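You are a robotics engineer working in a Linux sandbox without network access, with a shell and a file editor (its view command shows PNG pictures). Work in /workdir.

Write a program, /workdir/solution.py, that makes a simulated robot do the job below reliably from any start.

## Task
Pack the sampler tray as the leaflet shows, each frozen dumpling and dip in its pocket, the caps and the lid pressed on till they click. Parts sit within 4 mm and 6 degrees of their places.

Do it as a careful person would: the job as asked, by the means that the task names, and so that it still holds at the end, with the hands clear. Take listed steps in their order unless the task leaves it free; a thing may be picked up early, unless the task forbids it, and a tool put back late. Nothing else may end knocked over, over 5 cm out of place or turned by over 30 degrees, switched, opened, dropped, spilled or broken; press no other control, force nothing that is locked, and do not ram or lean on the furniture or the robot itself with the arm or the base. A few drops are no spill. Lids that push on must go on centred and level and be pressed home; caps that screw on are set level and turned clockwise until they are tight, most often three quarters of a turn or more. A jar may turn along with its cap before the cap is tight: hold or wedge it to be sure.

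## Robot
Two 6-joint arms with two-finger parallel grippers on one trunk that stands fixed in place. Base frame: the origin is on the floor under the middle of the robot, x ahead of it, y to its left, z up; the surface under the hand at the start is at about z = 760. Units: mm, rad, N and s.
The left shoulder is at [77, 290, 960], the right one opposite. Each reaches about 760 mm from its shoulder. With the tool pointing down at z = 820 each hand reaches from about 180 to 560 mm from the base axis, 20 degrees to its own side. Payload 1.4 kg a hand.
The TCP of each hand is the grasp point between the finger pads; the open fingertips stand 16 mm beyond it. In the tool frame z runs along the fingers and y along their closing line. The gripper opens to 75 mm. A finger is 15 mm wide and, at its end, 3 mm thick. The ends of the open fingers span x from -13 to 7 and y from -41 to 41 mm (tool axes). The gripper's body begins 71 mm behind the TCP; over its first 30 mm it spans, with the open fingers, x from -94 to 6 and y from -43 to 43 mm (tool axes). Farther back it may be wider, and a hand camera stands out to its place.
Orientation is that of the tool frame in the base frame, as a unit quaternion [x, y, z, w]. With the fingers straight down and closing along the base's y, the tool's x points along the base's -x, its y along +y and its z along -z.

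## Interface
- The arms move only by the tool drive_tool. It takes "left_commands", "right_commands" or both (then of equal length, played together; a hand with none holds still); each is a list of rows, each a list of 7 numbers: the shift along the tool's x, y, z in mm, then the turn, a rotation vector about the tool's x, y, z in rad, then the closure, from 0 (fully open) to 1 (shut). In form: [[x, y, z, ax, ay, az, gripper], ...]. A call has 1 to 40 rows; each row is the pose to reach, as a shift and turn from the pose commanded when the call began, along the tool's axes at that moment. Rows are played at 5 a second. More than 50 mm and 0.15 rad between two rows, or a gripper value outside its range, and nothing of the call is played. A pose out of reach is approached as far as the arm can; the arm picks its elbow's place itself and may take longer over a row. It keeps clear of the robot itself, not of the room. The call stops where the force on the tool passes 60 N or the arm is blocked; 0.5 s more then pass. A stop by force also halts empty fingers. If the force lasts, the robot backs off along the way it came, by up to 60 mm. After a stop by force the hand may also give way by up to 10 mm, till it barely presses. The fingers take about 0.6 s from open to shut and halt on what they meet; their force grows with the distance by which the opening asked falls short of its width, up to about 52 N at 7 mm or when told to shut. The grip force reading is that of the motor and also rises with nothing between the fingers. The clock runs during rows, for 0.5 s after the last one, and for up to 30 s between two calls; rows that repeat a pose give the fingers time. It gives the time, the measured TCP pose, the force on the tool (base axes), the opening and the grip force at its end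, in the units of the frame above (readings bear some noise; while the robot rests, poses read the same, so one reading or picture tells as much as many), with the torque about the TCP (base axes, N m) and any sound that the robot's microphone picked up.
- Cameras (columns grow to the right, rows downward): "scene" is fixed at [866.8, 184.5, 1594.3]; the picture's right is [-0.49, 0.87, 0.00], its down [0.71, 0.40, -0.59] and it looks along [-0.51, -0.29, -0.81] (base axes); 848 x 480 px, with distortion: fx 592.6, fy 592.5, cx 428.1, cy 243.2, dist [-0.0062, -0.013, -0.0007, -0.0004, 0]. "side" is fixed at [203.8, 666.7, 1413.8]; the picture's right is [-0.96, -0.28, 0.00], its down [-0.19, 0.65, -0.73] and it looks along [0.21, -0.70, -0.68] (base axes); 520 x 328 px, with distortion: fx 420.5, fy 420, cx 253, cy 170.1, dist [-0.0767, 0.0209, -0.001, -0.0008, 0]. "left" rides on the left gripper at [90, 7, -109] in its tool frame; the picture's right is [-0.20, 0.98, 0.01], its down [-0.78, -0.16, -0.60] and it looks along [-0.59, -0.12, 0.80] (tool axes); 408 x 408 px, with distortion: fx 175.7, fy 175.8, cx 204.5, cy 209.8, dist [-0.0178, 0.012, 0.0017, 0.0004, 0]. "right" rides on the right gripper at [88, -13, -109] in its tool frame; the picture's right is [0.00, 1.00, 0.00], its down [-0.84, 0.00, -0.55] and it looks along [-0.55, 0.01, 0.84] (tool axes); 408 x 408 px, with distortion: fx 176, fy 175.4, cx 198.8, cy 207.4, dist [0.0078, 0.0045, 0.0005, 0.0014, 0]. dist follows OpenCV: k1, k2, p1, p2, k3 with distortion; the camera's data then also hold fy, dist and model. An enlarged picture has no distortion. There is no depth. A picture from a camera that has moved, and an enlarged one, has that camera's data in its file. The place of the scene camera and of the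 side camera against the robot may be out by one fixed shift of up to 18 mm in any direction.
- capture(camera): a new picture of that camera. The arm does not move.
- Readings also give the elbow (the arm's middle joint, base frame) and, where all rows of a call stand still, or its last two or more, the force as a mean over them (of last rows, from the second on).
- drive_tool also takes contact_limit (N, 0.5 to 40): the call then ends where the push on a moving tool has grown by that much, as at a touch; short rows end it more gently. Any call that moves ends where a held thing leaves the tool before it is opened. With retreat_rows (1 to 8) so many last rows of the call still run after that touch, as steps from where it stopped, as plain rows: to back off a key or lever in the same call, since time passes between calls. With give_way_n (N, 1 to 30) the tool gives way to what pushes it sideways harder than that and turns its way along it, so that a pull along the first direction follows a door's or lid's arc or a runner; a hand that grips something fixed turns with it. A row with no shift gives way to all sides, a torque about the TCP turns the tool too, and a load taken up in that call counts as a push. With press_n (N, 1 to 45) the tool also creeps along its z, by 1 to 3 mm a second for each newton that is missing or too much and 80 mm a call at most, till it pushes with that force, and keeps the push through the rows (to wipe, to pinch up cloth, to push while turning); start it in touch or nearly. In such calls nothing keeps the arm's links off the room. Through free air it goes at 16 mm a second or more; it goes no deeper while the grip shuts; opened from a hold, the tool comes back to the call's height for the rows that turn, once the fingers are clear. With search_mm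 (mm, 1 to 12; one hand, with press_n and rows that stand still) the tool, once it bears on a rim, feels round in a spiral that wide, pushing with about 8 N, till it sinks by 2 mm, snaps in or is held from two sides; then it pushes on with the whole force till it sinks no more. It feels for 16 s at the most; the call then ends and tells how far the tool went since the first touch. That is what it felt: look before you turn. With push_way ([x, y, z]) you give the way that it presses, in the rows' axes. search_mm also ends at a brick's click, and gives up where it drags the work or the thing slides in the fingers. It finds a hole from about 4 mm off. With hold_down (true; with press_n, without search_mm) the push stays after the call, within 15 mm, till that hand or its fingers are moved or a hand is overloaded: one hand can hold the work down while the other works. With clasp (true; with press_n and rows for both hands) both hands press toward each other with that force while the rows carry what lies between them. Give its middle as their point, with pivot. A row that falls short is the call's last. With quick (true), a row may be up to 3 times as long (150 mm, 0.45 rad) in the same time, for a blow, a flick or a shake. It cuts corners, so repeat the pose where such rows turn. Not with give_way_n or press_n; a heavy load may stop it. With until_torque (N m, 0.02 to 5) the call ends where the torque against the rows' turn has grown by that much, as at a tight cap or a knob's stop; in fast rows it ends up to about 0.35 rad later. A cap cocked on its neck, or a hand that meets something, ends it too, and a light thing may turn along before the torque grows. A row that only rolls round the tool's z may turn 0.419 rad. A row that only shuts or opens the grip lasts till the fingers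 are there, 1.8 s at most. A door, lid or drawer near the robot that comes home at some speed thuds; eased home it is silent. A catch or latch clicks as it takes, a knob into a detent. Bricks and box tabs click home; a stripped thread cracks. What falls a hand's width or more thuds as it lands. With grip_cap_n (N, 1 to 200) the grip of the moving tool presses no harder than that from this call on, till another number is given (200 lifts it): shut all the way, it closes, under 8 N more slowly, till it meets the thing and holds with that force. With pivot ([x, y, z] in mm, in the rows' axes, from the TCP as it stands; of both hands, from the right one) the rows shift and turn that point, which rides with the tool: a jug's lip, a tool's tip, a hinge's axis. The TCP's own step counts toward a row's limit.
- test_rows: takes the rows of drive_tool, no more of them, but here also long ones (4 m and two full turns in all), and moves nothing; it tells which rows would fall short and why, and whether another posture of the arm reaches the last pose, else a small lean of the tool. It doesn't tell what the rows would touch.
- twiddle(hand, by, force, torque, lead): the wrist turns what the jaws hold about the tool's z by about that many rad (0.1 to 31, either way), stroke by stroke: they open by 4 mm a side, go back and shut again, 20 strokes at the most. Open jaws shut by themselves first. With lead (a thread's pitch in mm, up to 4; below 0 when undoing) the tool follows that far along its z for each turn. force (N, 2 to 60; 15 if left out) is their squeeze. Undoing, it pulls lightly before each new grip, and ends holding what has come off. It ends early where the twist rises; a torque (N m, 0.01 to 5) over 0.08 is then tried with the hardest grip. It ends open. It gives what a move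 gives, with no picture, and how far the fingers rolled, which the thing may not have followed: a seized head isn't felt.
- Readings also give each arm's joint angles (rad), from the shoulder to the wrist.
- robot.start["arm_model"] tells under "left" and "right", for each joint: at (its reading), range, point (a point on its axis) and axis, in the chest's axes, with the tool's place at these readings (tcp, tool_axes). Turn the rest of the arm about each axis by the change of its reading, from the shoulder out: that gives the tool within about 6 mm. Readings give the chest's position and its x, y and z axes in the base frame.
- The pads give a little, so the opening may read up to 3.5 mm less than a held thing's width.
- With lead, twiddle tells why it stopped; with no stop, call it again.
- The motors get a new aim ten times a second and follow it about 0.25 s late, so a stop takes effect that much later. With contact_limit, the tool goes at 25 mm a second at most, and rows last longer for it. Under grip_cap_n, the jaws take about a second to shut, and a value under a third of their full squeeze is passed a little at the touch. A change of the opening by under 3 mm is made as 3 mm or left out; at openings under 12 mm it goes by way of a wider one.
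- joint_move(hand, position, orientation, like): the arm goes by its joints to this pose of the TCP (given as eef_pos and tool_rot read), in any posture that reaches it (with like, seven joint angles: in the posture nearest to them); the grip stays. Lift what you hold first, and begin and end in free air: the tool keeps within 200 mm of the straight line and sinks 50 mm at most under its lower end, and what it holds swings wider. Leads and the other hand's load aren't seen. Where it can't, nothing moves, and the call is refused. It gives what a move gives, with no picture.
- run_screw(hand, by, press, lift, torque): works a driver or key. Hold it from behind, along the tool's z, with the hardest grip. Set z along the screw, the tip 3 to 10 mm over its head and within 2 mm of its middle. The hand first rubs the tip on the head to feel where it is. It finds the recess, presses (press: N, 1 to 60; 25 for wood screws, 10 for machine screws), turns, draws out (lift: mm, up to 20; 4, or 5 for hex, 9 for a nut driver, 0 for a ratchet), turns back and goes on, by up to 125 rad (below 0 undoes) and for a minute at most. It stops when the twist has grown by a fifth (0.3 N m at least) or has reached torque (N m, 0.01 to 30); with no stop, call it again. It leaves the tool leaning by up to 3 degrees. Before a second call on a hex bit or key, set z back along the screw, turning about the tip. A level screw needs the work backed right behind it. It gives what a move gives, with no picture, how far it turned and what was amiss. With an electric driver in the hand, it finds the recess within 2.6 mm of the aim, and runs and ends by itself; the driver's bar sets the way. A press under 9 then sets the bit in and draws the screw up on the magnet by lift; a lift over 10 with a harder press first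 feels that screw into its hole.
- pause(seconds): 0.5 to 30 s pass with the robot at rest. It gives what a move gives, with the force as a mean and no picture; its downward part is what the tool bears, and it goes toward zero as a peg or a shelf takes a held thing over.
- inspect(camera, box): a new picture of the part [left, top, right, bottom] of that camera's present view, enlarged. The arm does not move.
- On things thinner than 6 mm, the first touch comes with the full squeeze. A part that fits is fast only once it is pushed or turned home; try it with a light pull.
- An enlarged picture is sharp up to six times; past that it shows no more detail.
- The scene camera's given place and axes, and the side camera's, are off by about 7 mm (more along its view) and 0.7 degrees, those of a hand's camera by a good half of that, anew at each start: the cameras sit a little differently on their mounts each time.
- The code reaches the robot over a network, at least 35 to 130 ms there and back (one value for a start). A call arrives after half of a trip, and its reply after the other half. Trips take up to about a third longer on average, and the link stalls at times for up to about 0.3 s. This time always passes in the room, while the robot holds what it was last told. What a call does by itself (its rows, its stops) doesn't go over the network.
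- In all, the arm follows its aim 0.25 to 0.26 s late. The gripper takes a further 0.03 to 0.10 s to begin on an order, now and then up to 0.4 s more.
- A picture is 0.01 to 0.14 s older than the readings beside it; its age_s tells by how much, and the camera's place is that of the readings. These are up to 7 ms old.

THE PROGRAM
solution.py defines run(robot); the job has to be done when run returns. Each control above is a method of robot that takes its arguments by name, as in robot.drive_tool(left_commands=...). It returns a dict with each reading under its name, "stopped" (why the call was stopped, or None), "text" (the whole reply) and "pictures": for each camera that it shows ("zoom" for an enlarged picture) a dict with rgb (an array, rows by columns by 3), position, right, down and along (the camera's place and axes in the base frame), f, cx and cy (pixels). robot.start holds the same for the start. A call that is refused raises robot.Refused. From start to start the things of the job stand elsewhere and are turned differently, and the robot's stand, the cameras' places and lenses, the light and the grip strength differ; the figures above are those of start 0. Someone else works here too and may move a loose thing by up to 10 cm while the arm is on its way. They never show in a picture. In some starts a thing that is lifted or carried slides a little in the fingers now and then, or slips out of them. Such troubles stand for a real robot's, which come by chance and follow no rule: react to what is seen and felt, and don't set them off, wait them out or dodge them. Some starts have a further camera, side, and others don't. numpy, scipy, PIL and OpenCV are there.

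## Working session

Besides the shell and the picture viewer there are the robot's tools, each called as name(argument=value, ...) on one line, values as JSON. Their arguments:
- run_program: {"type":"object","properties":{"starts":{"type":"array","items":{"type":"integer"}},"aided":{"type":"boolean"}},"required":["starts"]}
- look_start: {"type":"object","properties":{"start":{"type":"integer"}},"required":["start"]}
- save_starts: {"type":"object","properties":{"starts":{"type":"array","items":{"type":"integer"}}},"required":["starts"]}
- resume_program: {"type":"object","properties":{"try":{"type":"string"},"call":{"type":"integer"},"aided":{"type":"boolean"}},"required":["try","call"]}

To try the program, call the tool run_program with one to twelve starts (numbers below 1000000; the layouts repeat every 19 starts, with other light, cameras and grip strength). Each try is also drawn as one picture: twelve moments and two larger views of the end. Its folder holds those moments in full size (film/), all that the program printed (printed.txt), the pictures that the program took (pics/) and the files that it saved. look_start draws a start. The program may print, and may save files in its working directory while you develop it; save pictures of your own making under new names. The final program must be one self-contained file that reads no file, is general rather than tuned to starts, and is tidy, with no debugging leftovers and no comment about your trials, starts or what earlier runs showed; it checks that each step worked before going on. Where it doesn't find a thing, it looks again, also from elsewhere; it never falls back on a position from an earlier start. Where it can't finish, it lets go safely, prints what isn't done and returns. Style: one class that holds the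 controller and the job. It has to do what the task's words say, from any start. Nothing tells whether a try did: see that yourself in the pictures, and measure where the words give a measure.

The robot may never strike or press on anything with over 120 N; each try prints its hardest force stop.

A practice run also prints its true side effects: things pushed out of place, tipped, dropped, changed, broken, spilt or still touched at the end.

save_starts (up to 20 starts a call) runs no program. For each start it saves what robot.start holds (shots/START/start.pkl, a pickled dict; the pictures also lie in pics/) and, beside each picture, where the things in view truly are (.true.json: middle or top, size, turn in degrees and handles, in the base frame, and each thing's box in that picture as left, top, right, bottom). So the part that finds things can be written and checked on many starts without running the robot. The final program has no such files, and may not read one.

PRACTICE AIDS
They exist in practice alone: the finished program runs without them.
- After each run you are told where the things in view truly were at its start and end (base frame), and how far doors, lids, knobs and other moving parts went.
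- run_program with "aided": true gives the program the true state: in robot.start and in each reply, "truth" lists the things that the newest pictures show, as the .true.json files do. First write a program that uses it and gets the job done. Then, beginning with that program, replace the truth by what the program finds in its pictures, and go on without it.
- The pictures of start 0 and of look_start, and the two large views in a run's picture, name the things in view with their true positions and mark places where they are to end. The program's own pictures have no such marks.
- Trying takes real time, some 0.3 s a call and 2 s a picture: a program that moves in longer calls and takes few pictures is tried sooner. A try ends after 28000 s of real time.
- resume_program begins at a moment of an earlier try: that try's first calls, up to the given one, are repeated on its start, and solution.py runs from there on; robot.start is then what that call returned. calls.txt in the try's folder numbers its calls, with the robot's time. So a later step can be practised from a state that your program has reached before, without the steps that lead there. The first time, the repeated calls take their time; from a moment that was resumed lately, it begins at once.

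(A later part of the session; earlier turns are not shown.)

resume_program(try="007_start17", call=239, aided=true)

```text
start 17: the program ran to its end; ended at 348 s after 43 calls; force stops 0; side effects: none; picture: runs/011_start17/film.png
truly, at the start (base frame, mm): black sampler tray middle [395.0, -38.0, 769.0], turned -77.0 degrees; frozen white dumpling middle [349.0, 260.0, 782.0], turned 175.0 degrees; frozen white dumpling middle [288.0, 239.0, 782.0], turned 74.0 degrees; frozen white dumpling middle [389.0, 350.0, 782.0], turned -62.0 degrees; frozen green dumpling middle [335.0, 337.0, 782.0], turned -8.0 degrees; frozen green dumpling middle [266.0, 319.0, 782.0], turned 137.0 degrees; frozen green dumpling middle [361.0, 187.0, 782.0], turned -138.0 degrees; frozen purple dumpling middle [292.0, 167.0, 782.0], turned 88.0 degrees; frozen purple dumpling middle [404.0, 245.0, 782.0], turned -112.0 degrees; frozen purple dumpling middle [416.0, 167.0, 782.0], turned -59.0 degrees; red dip pot middle [280.0, -143.0, 776.0], turned -96.0 degrees; yellow dip pot middle [252.0, 40.0, 776.0], turned 154.0 degrees; white pot cap middle [263.0, -16.0, 768.0], turned 131.0 degrees; white pot cap middle [315.0, -243.0, 768.0], turned 78.0 degrees; clear sampler lid middle [514.0, -342.0, 794.0], turned -147.0 degrees; frozen dumpling tray middle [346.0, 247.0, 768.0], turned -82.0 degrees
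truly, at the end (base frame, mm): black sampler tray middle [395.0, -38.0, 769.0], turned -77.0 degrees; frozen white dumpling middle [322.0, 274.0, 782.0], turned 165.0 degrees; frozen white dumpling middle [288.0, 239.0, 782.0], turned 74.0 degrees; frozen white dumpling middle [389.0, 350.0, 782.0], turned -62.0 degrees; frozen green dumpling middle [432.0, -6.0, 783.0], turned -78.0 degrees; frozen green dumpling middle [266.0, 319.0, 782.0], turned 137.0 degrees; frozen green dumpling middle [361.0, 187.0, 782.0], turned -138.0 degrees; frozen purple dumpling middle [347.0, -28.0, 783.0], turned 103.0 degrees; frozen purple dumpling middle [404.0, 245.0, 782.0], turned -112.0 degrees; frozen purple dumpling middle [416.0, 167.0, 782.0], turned -59.0 degrees; red dip pot middle [386.0, -137.0, 781.0], turned -117.0 degrees; yellow dip pot middle [446.0, -122.0, 781.0], turned 123.0 degrees; white pot cap middle [446.0, -122.0, 794.0], turned 104.0 degrees; white pot cap middle [386.0, -137.0, 794.0], turned 83.0 degrees; clear sampler lid middle [514.0, -342.0, 794.0], turned -147.0 degrees; dumpling middle [665.0, -64.0, 774.0]
```

```bash
cd /workdir && cut -c1-220 runs/011_start17/notes.txt
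```

```text
306 #4 over [ 0.3 -0.4  5.1] [-0.1 -0.3  0.1] [0.1, 0.2, 0.4] tau [ 0.05 -0.14 -0.13 -0.03 -0.03  0.01] K*lag [ 0.56  0.   -0.08 -0.11  0.    0.  ]
306 #5 [('ray', [395.0, -38.0, 769.0], 0, [763.0, 774.0]), ('cap', [446.0, -123.0, 796.0], 0, [790.0, 801.0]), ('cap', [386.0, -137.0, 796.0], 0, [790.0, 801.0])]
307 #6 touch [ 0.5 -1.2  0.1] [ 0.2 -0.3  0.3] [-0.1, -0.4, 3.8] tau [-0.12 -1.19 -0.69  0.08 -0.01  0.01] K*lag [ 0.19  1.78  0.41 -0.1   0.05  0.04]
309 #7 f8 [-0.3 -1.3 -0.9] [ 0.1 -0.1  0.3] [-0.3, -0.5, 5.8] tau [-0.12 -1.86 -1.08  0.09  0.02  0.01] K*lag [ 0.33  3.11  1.29  0.05 -0.01 -0.03]
310 #8 f16 [-0.9 -1.6 -3.1] [0.2 0.2 0.2] [1.3, -0.3, 15.5] tau [-0.32 -5.35 -3.78 -0.36 -0.02  0.02] K*lag [ 0.36  5.62  3.19  0.03 -0.   -0.01]
311 #9 TEXT None ['heard: snap'] ['heard']
311 #9 f24 [-2.  -1.5 -4.8] [0.2 0.4 0.1] [0.1, -0.3, 24.3] tau [-0.07 -8.14 -5.26 -0.16 -0.21  0.02] K*lag [ 0.39  8.34  4.92  0.02 -0.02 -0.01]
312 #10 f32 [ -5.5  -3.1 -10.5] [0.2 1.4 0.1] [-1.4, -0.1, 30.4] tau [ 0.24 -9.91 -5.92  0.21 -0.42  0.07] K*lag [ 0.68 10.27  6.43 -0.01  0.01 -0.01]
314 #11 f40 [ -6.   -3.2 -11.6] [0.2 1.5 0.1] [0.0, 0.3, 37.9] tau [  0.08 -12.61  -8.02  -0.16  -0.43   0.13] K*lag [ 0.75 13.09  8.2  -0.02  0.01 -0.02]
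314 #12 [('ray', [395.0, -38.0, 769.0], 0, [763.0, 774.0]), ('cap', [446.0, -123.0, 796.0], 0, [790.0, 801.0]), ('cap', [386.0, -137.0, 794.0], 2, [788.0, 800.0])]
315 #13 rel [-0.3 -0.6 -1.3] [0.2 0.1 0.1] [0.6, -0.6, 1.5] tau [-0.28 -0.55 -0.44 -0.08  0.14 -0.05] K*lag [-0.2  -0.11 -0.15  0.02 -0.05 -0.03]
317 #14 up [ 1.  -0.1 24.3] [-0.1 -0.   0.1] [0.2, 0.8, -1.2] tau [ 0.17  0.31  0.06 -0.15 -0.06  0.07] K*lag [ 0.02 -1.37 -0.71  0.11 -0.05 -0.07]
317 #15 [('ray', [395.0, -38.0, 769.0], 0, [763.0, 774.0]), ('cap', [446.0, -123.0, 796.0], 0, [790.0, 801.0]), ('cap', [386.0, -137.0, 794.0], 0, [789.0, 800.0])]
321 #18 over [-0.3 -0.2  3.8] [ 0.  -0.2 -0.3] [0.7, 0.3, -0.7] tau [-0.04  0.2  -0.06 -0.09  0.01  0.04] K*lag [ 0.05 -1.55 -0.05 -0.08  0.02 -0.06]
321 #19 [('ray', [395.0, -38.0, 769.0], 0, [763.0, 774.0]), ('cap', [446.0, -123.0, 796.0], 0, [790.0, 801.0]), ('cap', [386.0, -137.0, 794.0], 0, [789.0, 800.0])]
322 #20 touch [2.  1.8 1.5] [-0.2 -0.9  0. ] [0.1, 0.9, 0.9] tau [ 0.32 -0.42 -0.43 -0.18 -0.08  0.  ] K*lag [ 0.16  1.67  0.36  0.01 -0.04  0.07]
323 #21 f8 [ 1.1  1.5 -0.1] [-0.2 -0.6 -0. ] [-0.5, -0.3, 7.5] tau [-0.   -2.95 -1.96 -0.54 -0.06 -0.01] K*lag [ 0.1   3.4   2.05  0.68  0.03 -0.  ]
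324 #22 f16 [-1.1  1.2 -2.4] [-0.2  0.  -0.1] [0.1, 0.0, 13.4] tau [-0.03 -5.34 -3.85 -1.15 -0.1   0.03] K*lag [ 0.04  6.59  4.36  1.17  0.01 -0.01]
325 #23 f24 [-4.9 -0.1 -7.8] [-0.2  1.  -0.2] [-0.7, -0.2, 22.6] tau [ 0.05 -8.84 -6.05 -1.69 -0.19  0.04] K*lag [ 0.16  9.35  6.27  1.69 -0.01 -0.01]
327 #24 TEXT None ['heard: snap'] ['heard']
327 #24 f32 [ -6.9  -0.9 -12.3] [-0.1  1.7 -0.2] [-0.7, -1.0, 29.1] tau [ -0.27 -11.28  -7.59  -2.04  -0.13   0.05] K*lag [ 0.36 11.98  8.61  2.21 -0.02 -0.01]
328 #25 f40 [ -7.9  -1.4 -14.3] [-0.1  2.1 -0.2] [-0.7, -0.7, 36.1] tau [ -0.15 -14.01  -9.49  -2.58  -0.21   0.06] K*lag [ 0.58 15.13 10.89  2.75 -0.03 -0.  ]
328 #26 [('ray', [395.0, -38.0, 769.0], 0, [763.0, 774.0]), ('cap', [446.0, -123.0, 794.0], 0, [789.0, 799.0]), ('cap', [386.0, -137.0, 794.0], 0, [789.0, 799.0])]
330 #27 rel [ 2.4  2.7 -0.3] [-0.  -0.5 -0.1] [-1.5, 0.4, 2.3] tau [ 0.44 -0.73 -0.18  0.1  -0.21  0.04] K*lag [-0.39 -0.37  0.37  0.1  -0.04 -0.01]
331 #28 up [ 0.9  1.8 24.7] [-0.1 -0.4 -0.2] [-0.7, -0.1, -1.3] tau [ 0.12  0.59  0.62  0.25 -0.04 -0.02] K*lag [-0.32 -1.52 -0.95  0.18 -0.05 -0.05]
331 #29 [('ray', [395.0, -38.0, 769.0], 0, [763.0, 774.0]), ('cap', [446.0, -122.0, 794.0], 0, [789.0, 800.0]), ('cap', [386.0, -137.0, 794.0], 0, [789.0, 800.0])]
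338 #32 over [-0.1 -0.1  4.8] [-0.2  0.1  0.3] [-0.5, -1.2, 0.5] tau [-0.29 -0.06  0.24  0.23  0.15  0.01] K*lag [ 0.18  0.79 -0.1   0.1  -0.07  0.04]
338 #33 [('ray', [395.0, -38.0, 769.0], 0, [763.0, 774.0]), ('cap', [446.0, -122.0, 794.0], 0, [789.0, 800.0]), ('cap', [386.0, -137.0, 794.0], 0, [789.0, 800.0])]
339 #34 touch [ 1.3  0.3 -0.8] [ 0.1 -0.1  0.1] [-0.5, 0.0, 1.6] tau [ 0.09 -0.44 -0.12  0.17 -0.01  0.02] K*lag [ 0.01  0.73  1.06 -0.1   0.09 -0.05]
340 #35 f8 [-0.7  0.8 -3.1] [-0.2 -0.3  0.1] [1.0, -1.1, 4.7] tau [-0.52 -1.62 -1.02  0.04  0.38 -0.04] K*lag [ 0.03  2.41  1.52 -0.16 -0.23 -0.02]
341 #36 f16 [-1.1  0.8 -4.3] [-0.3 -0.3  0.1] [0.0, 0.2, 14.6] tau [ 0.05 -4.96 -2.93  0.25  0.4   0.02] K*lag [ 0.25  5.23  3.17 -0.39 -0.51 -0.02]
342 #37 f24 [-1.4  1.  -5.6] [-0.5 -0.4  0.1] [0.7, -0.8, 23.3] tau [-0.37 -7.94 -4.68  0.38  0.82 -0.01] K*lag [ 0.47  8.01  4.82 -0.61 -0.8  -0.02]
343 #38 f32 [ -4.7  -0.2 -10.7] [-1.2 -0.   0.1] [-0.8, -0.5, 29.2] tau [-0.01 -9.64 -5.22  0.89  0.82  0.08] K*lag [ 0.55 10.18  5.97 -0.82 -1.08 -0.02]
345 #39 f40 [ -5.3  -0.1 -12.4] [-1.4 -0.   0. ] [0.4, -1.0, 36.4] tau [ -0.38 -12.18  -6.85   0.88   1.18   0.05] K*lag [ 0.74 12.84  7.67 -1.05 -1.36 -0.02]
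345 #40 [('ray', [395.0, -38.0, 769.0], 0, [763.0, 774.0]), ('cap', [446.0, -122.0, 794.0], 0, [789.0, 800.0]), ('cap', [386.0, -137.0, 794.0], 0, [789.0, 799.0])]
346 #41 rel [-0.3  0.1 -2.6] [-0.2  0.1  0.1] [1.5, 1.2, 1.5] tau [ 0.16 -0.72 -0.94 -0.37 -0.01 -0.08] K*lag [ 0.13 -0.44 -0.08  0.05 -0.01 -0.02]
348 #42 up [ 0.4  1.2 24.7] [ 0.  -0.1 -0.1] [0.5, -0.9, -1.1] tau [-0.37  0.34  0.21 -0.04  0.16 -0.03] K*lag [ 0.3  -1.55 -0.72  0.12 -0.06 -0.05]
348 #43 [('ray', [395.0, -38.0, 769.0], 0, [763.0, 774.0]), ('cap', [446.0, -122.0, 794.0], 0, [789.0, 800.0]), ('cap', [386.0, -137.0, 794.0], 0, [789.0, 800.0])]
```

```bash
cd /workdir && ls && wc -l src/* dev/* tools/*
```

```text
dev
leaflet_rect.png
pics
runs
shots
solution.py
src
start0
tools
view
  200 src/a_head.py
   78 src/b_shapes.py
  334 src/c_sight.py
   71 src/e_motion.py
   86 dev/base.py
   30 dev/exp1.py
   21 dev/exp2.py
   29 dev/exp3.py
   37 dev/exp4.py
   32 dev/spy.py
   91 dev/x1.py
   22 dev/x2.py
   17 dev/x3.py
   26 tools/kin0.py
   25 tools/kinfit.py
   42 tools/kinfit2.py
    9 tools/lg.py
    1 tools/mk.sh
   15 tools/mont.py
   38 tools/off.py
   30 tools/reach.py
   15 tools/t_cal.py
   16 tools/t_close.py
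   25 tools/t_col.py
   19 tools/t_joint.py
   32 tools/t_model.py
   10 tools/t_ramp.py
   43 tools/t_shape.py
   10 tools/t_white.py
   19 tools/tips.py
   93 tools/trayfit.py
   16 tools/trayfit2.py
 1532 total
```

```bash
cd /workdir && cat src/a_head.py src/b_shapes.py
```

```text
"""Pack the dumpling sampler tray as its leaflet shows.

The arms' readings are some degrees off, so the program first calibrates both arms and their
cameras against the edges of the sampler tray. Every part is then found by its outline, looked
at again just before it is gripped, measured in the hand, set down and checked where it lies.
Units are mm, rad, N and s; poses are 4 x 4 matrices.
"""
from itertools import product
from types import SimpleNamespace

import cv2
import numpy as np
from numpy.lib.stride_tricks import sliding_window_view
from scipy.linalg import block_diag
from scipy.spatial.transform import Rotation

DEG = np.pi / 180
SIDE = {"left": 1.0, "right": -1.0}
OTHER = {"left": "right", "right": "left"}
JOINT_MIN = np.array([-2.583, -1.536, 0.035, -1.536, 0.035, -2.059])
JOINT_MAX = np.array([3.019, 2.059, 3.054, 1.536, 3.107, 2.059])
DEAD_BAND = np.array([0.25, 0.78, 0.65, 0.52, 0.52, 0.42]) * DEG
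JOINT_JERK = np.array([0.04, 0.06, 0.12, 0.06, 0.06, 0.06]) * DEG
FINGERS_DOWN = np.diag([-1.0, 1.0, -1.0, 1.0])
WRIST_TO_TCP = np.array([-43.96, 0.0, -166.3])
LINK_MASSES = [(1, (0, 0, 132), 1.4), (2, (130, 0, 50), 1.0), (3, (0, 0, -50), 0.45),
               (4, (0, 0, -10), 0.4), (5, (0, 0, -80), 0.6)]

# The calibration state: the tray's x, y, top z, yaw and scale, then for each arm six joint
# offsets, sags and backlashes, the step of its camera on the bracket and the shift of its shoulder.
ARM_STATE = {"left": slice(5, 32), "right": slice(32, 59)}

# The sampler tray at scale 1, from the middle of its top; +x is the end with the round pockets.
LONG_POCKETS = [(x, y) for y in (43.9, 0.0, -43.9) for x in (-85.05, -23.58, 37.89)]
ROUND_POCKETS = [(93.55, 31.2), (93.55, -31.2)]
POCKET_DEPTH, LEDGE_DEPTH, TRAY_HEIGHT = 6.5, 7.3, 11.7

# Hue (degrees) and saturation of the things' colours.
COLOURS = {"white": (40, 0.06), "green": (93, 0.4), "purple": (285, 0.3),
           "red": (6, 0.8), "yellow": (48, 0.7), "teal": (178, 0.5)}


def shift(x=0.0, y=0.0, z=0.0):
    """A pure translation; arrays give a stack of poses."""
    place = np.stack(np.broadcast_arrays(x, y, z), -1)
    pose = np.tile(np.eye(4), place.shape[:-1] + (1, 1))
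    pose[..., :3, 3] = place
    return pose


def turn(axis, angle):
    """A pure rotation about axis 0, 1 or 2; an array gives a stack of poses."""
    i, j = (axis + 1) % 3, (axis + 2) % 3
    pose = np.zeros(np.shape(angle) + (4, 4))
    pose[..., axis, axis] = pose[..., 3, 3] = 1
    pose[..., i, i] = pose[..., j, j] = np.cos(angle)
    pose[..., j, i] = np.sin(angle)
    pose[..., i, j] = -pose[..., j, i]
    return pose


def nudge(step):
    """The pose for a step: a shift and a rotation vector."""
    pose = shift(*step[:3])
    pose[:3, :3] = cv2.Rodrigues(np.array(step[3:], float))[0]
    return pose


def step_between(start, end):
    """The step, in the axes of start, that leads from one pose to another."""
    move = np.linalg.solve(start, end)
    return np.r_[move[:3, 3], Rotation.from_matrix(move[:3, :3]).as_rotvec()]


def carry(pose, points):
    return np.asarray(points, float) @ pose[:3, :3].T + pose[:3, 3]


def heading(pose):
    return np.arctan2(pose[1, 0], pose[0, 0])


def unit(vectors):
    return vectors / (np.linalg.norm(vectors, axis=-1, keepdims=True) + 1e-9)


def slopes(function, at, size=1e-5):
    """The Jacobian of a vector function by differences."""
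    base = function(at)
    return np.array([function(at + size * e) - base for e in np.eye(len(at))]).T / size


def link_poses(hand, q):
    """The frames of the six links and, last, of the tool."""
    side = SIDE[hand]
    frames = [shift(60, 300 * side, 960) @ turn(2, -side * q[0])]
    for link in (shift(20) @ turn(1, q[1]),
                 shift(z=264) @ turn(1, q[2] - np.pi / 2),
                 shift(245, 0, 60) @ turn(1, q[3] - np.pi / 2),
                 shift(z=-74.04) @ turn(0, side * (q[4] - np.pi / 2)),
                 turn(2, side * q[5]),
                 shift(*WRIST_TO_TCP) @ FINGERS_DOWN):
        frames.append(frames[-1] @ link)
    return frames


def joints_for(hand, tool):
    """Joint angles for a tool pose or a stack of them; NaN where the arm is too short."""
    side = SIDE[hand]
    palm = tool @ FINGERS_DOWN
    wrist = tool[..., :3, 3] - palm[..., :3, :3] @ WRIST_TO_TCP - (60, 300 * side, 960)
    swing = np.arctan2(wrist[..., 1], wrist[..., 0])
    local = turn(2, -swing) @ palm
    pitch = np.arctan2(local[..., 0, 2], local[..., 2, 2])
    lean = np.arcsin(np.clip(-local[..., 1, 2], -1, 1))
    roll = np.arctan2(local[..., 1, 0], local[..., 1, 1])
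    out = np.hypot(wrist[..., 0], wrist[..., 1]) - 20 + 74.04 * np.sin(pitch)
    up = wrist[..., 2] + 74.04 * np.cos(pitch)
    fore = np.hypot(245, 60)
    cosine = (out ** 2 + up ** 2 - 264 ** 2 - fore ** 2) / (2 * 264 * fore)
    bend = np.arccos(np.where(np.abs(cosine) <= 1, cosine, np.nan))
    lift = np.arctan2(out, up) - np.arctan2(fore * np.sin(bend), 264 + fore * cosine)
    elbow = bend + np.arctan2(60, 245)
    return np.stack([-side * swing, lift, elbow, pitch - lift - elbow + np.pi,
                     np.pi / 2 + side * lean, side * roll], -1)


def joint_axes(hand, frames):
    side = SIDE[hand]
    return np.array([sign * frame[:3, axis] for frame, axis, sign
                     in zip(frames, (2, 1, 1, 1, 0, 2), (-side, 1, 1, 1, side, side))])


def arm_jacobian(hand, q):
    """How the tool steps, in its own axes, for a turn of each joint."""
    *frames, tool = link_poses(hand, q)
    axes = joint_axes(hand, frames)
    levers = tool[:3, 3] - np.array(frames)[:, :3, 3]
    return np.c_[np.cross(axes, levers) @ tool[:3, :3], axes @ tool[:3, :3]].T


def weight_torques(hand, q):
    """The torques (N m) that the arm's own weight puts on its joints."""
    frames = link_poses(hand, q)[:6]
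    axes, torques = joint_axes(hand, frames), np.zeros(6)
    for link, middle, mass in LINK_MASSES:
        levers = carry(frames[link], middle) - np.array(frames)[:, :3, 3]
        about = (np.cross(levers, (0, 0, -9.81e-3 * mass)) * axes).sum(1)
        torques[:link + 1] += about[:link + 1]
    return torques


def hand_pose(place, yaw, pitch=0.0, lean=0.0):
    """A tool pose whose camera looks along yaw; pitch tips the fingers that way."""
    return shift(*place) @ turn(2, yaw) @ turn(0, lean) @ turn(1, -pitch) @ FINGERS_DOWN


def rounded_box(half_x, half_y, radius, spacing):
    """Points on a rounded rectangle at z = 0, with their outward normals."""
    points, normals = [], []
    arc = int(np.ceil(radius * np.pi / 2 / spacing))
    inner = np.array([half_x - radius, half_y - radius, 0])
    for angle in (np.arange(4 * arc) + 0.5) * np.pi / 2 / max(arc, 1):
        normals.append(np.array([np.cos(angle), np.sin(angle), 0]))
        points.append(np.sign(normals[-1]) * inner + radius * normals[-1])
    for axis, sign in product((0, 1), (1, -1)):
        count = int(2 * inner[1 - axis] / spacing + 0.5)
        for along in (2 * np.arange(count) + 1) / max(count, 1) - 1:
            normals.append(sign * np.eye(3)[axis])
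            points.append(normals[-1] * (inner + radius) + along * inner * np.eye(3)[1 - axis])
    return np.array(points), np.array(normals)


def corners(xs, ys, zs):
    return np.array(list(product(xs, ys, zs)), float)


def project(view, points):
    """Pixels of base-frame points in a view."""
    local = (np.asarray(points, float) - view.eye[:3, 3]) @ view.eye[:3, :3]
    return view.f * local[..., :2] / np.maximum(local[..., 2:], 1) + view.centre


def cast(view, pixels, height):
    """Where the rays through pixels meet a level plane."""
    flat = (pixels - view.centre) / view.f
    rays = np.c_[flat, np.ones(len(flat))] @ view.eye[:3, :3].T
    return view.eye[:3, 3] + rays * (height - view.eye[2, 3]) / np.minimum(rays[:, 2:], -0.01)


def sample(image, pixels):
    """Interpolated image values at an array of pixels; zero outside."""
    grid = pixels.astype(np.float32).reshape(len(pixels), -1, 2)
    return cv2.remap(image, grid, None, cv2.INTER_LINEAR).reshape(pixels.shape[:-1] + image.shape[2:])


def blur(image, size):
    return cv2.GaussianBlur(image, (0, 0), size)


def tray_edges():
    """Points and tangents of the tray's edges, their walls' normals and the view they need."""
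    edges = []

    def add(ring, middle, z, wall, darker, slant=0.12):
        points, normals = ring
        edges.append(np.c_[points + (*middle, z), darker * np.cross((0, 0, 1), normals),
                           wall * normals, np.full(len(points), slant)])

    for ring, middles in ((rounded_box(27.7, 14.85, 8.85, 7), LONG_POCKETS),
                          (rounded_box(17.55, 17.55, 17.55, 5), ROUND_POCKETS)):
        for middle in middles:
            add(ring, middle, 0, -1, -1)
            add(ring, middle, -POCKET_DEPTH, -1, 1)
    top, foot = rounded_box(121.1, 70.3, 0, 8), rounded_box(125.5, 74.8, 0, 8)
    add(top, (0, 0), 0, 1, 1)
    add(top, (0, 0), 0, -1, -1, 0.8)
    add(top, (0, 0), -LEDGE_DEPTH, 1, -1)
    add(foot, (0, 0), -LEDGE_DEPTH, 1, 1)
    add(foot, (0, 0), -TRAY_HEIGHT, 1, -1)
    return np.split(np.vstack(edges), (3, 6, 9), axis=1)


def hand_blocks(gap):
    """Convex blocks that make up the gripper, in the tool frame; the fingertips come first."""
    def section(side, back, front, thick, z):
        return corners((back, front), side * (gap / 2 + np.array([0, thick])), [z])

    tip, middle, root = (-5, 5, 3, 16), (-16, 6, 8, -20), (-65, 6, 26, -71)
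    blocks = [np.r_[section(side, *low), section(side, *high)]
              for low, high in ((tip, middle), (middle, root)) for side in (1, -1)]
    return blocks + [corners((-94, 8), (-65, 65), (-67, -101))]


def silhouette(cloud, eye, count=60):
    """Points and tangents along the outline of a convex cloud, as seen from a place."""
    rays = cloud - eye
    ahead = unit(rays.mean(0))
    across = unit(np.cross(ahead, np.eye(3)[np.argmin(np.abs(ahead))]))
    flat = rays @ np.c_[across, np.cross(ahead, across)] / (rays @ ahead)[:, None]
    hull = cv2.convexHull(flat.astype(np.float32), clockwise=True, returnPoints=False).ravel()
    hull = np.r_[hull, hull[0]]
    run = np.r_[0, np.cumsum(np.linalg.norm(np.diff(flat[hull], axis=0), axis=1))]
    at = np.interp((np.arange(count) + 0.5) * run[-1] / count, run, np.arange(len(hull)))
    start, end = cloud[hull[at.astype(int)]], cloud[hull[at.astype(int) + 1]]
    return start + (at % 1)[:, None] * (end - start), end - start


def lathe(rings, squareness=2.0):
    """A cloud of level ovals, each given as height, half length and half width."""
    circle = np.c_[np.cos(np.arange(40) * 9 * DEG), np.sin(np.arange(40) * 9 * DEG)]
    oval = np.sign(circle) * np.abs(circle) ** (2 / squareness)
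    return np.vstack([np.c_[oval * halves, np.full(40, z)] for z, *halves in rings])


def dumpling_cloud():
    levels = np.sin(np.linspace(0, 1.45, 8))
    belly = [(14.7 * (1 - u), *np.array([26.0, 13.8]) * (1 - u ** 2.6) ** (1 / 2.6)) for u in levels]
    crest = [(14.7 + 16.5 * u, 26.0 * (1 - u * u) ** 0.5, 13.8 * (1 - u * u) ** 1.35) for u in levels[1:]]
    return lathe(belly + crest, 1.83)


TRAY_EDGES = tray_edges()

# For each kind of part at scale 1, from the middle of its foot: the cloud whose outline shows, half its
# length and width and its height, the turns that leave it the same, the height at which it is gripped,
# how far the fingertips reach below that, its width there and the squeeze that it gets.
DUMPLING = SimpleNamespace(name="dumpling", cloud=dumpling_cloud(), size=(26.3, 13.6, 30.3), turns=2,
                           waist=14.5, bite=7.0, width=27.2, squeeze=6)
POT = SimpleNamespace(name="pot", cloud=lathe([(0, 14), (1.4, 16.7), (20, 16.7), (26, 15.3), (27.3, 14)]),
                      size=(16.7, 16.7, 27.3), turns=18, waist=16.0, bite=6.0, width=33.4, squeeze=12)
CAP = SimpleNamespace(name="cap", cloud=lathe([(9.6, 18.7)]), size=(18.7, 18.7, 10.3), turns=18,
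                      waist=7.0, bite=4.5, width=37.4, squeeze=10)
LID = SimpleNamespace(name="lid", size=(124.6, 74.0, 62.4), turns=2, waist=54.0, bite=8.0, width=14.3, squeeze=30,
                      cloud=(corners((-26.5, 26.5), (-5.1, 5.1), (43, 60.4))[:, None]
                             + 2 * unit(corners(*[(-1, 0, 1)] * 3))).reshape(-1, 3))
```

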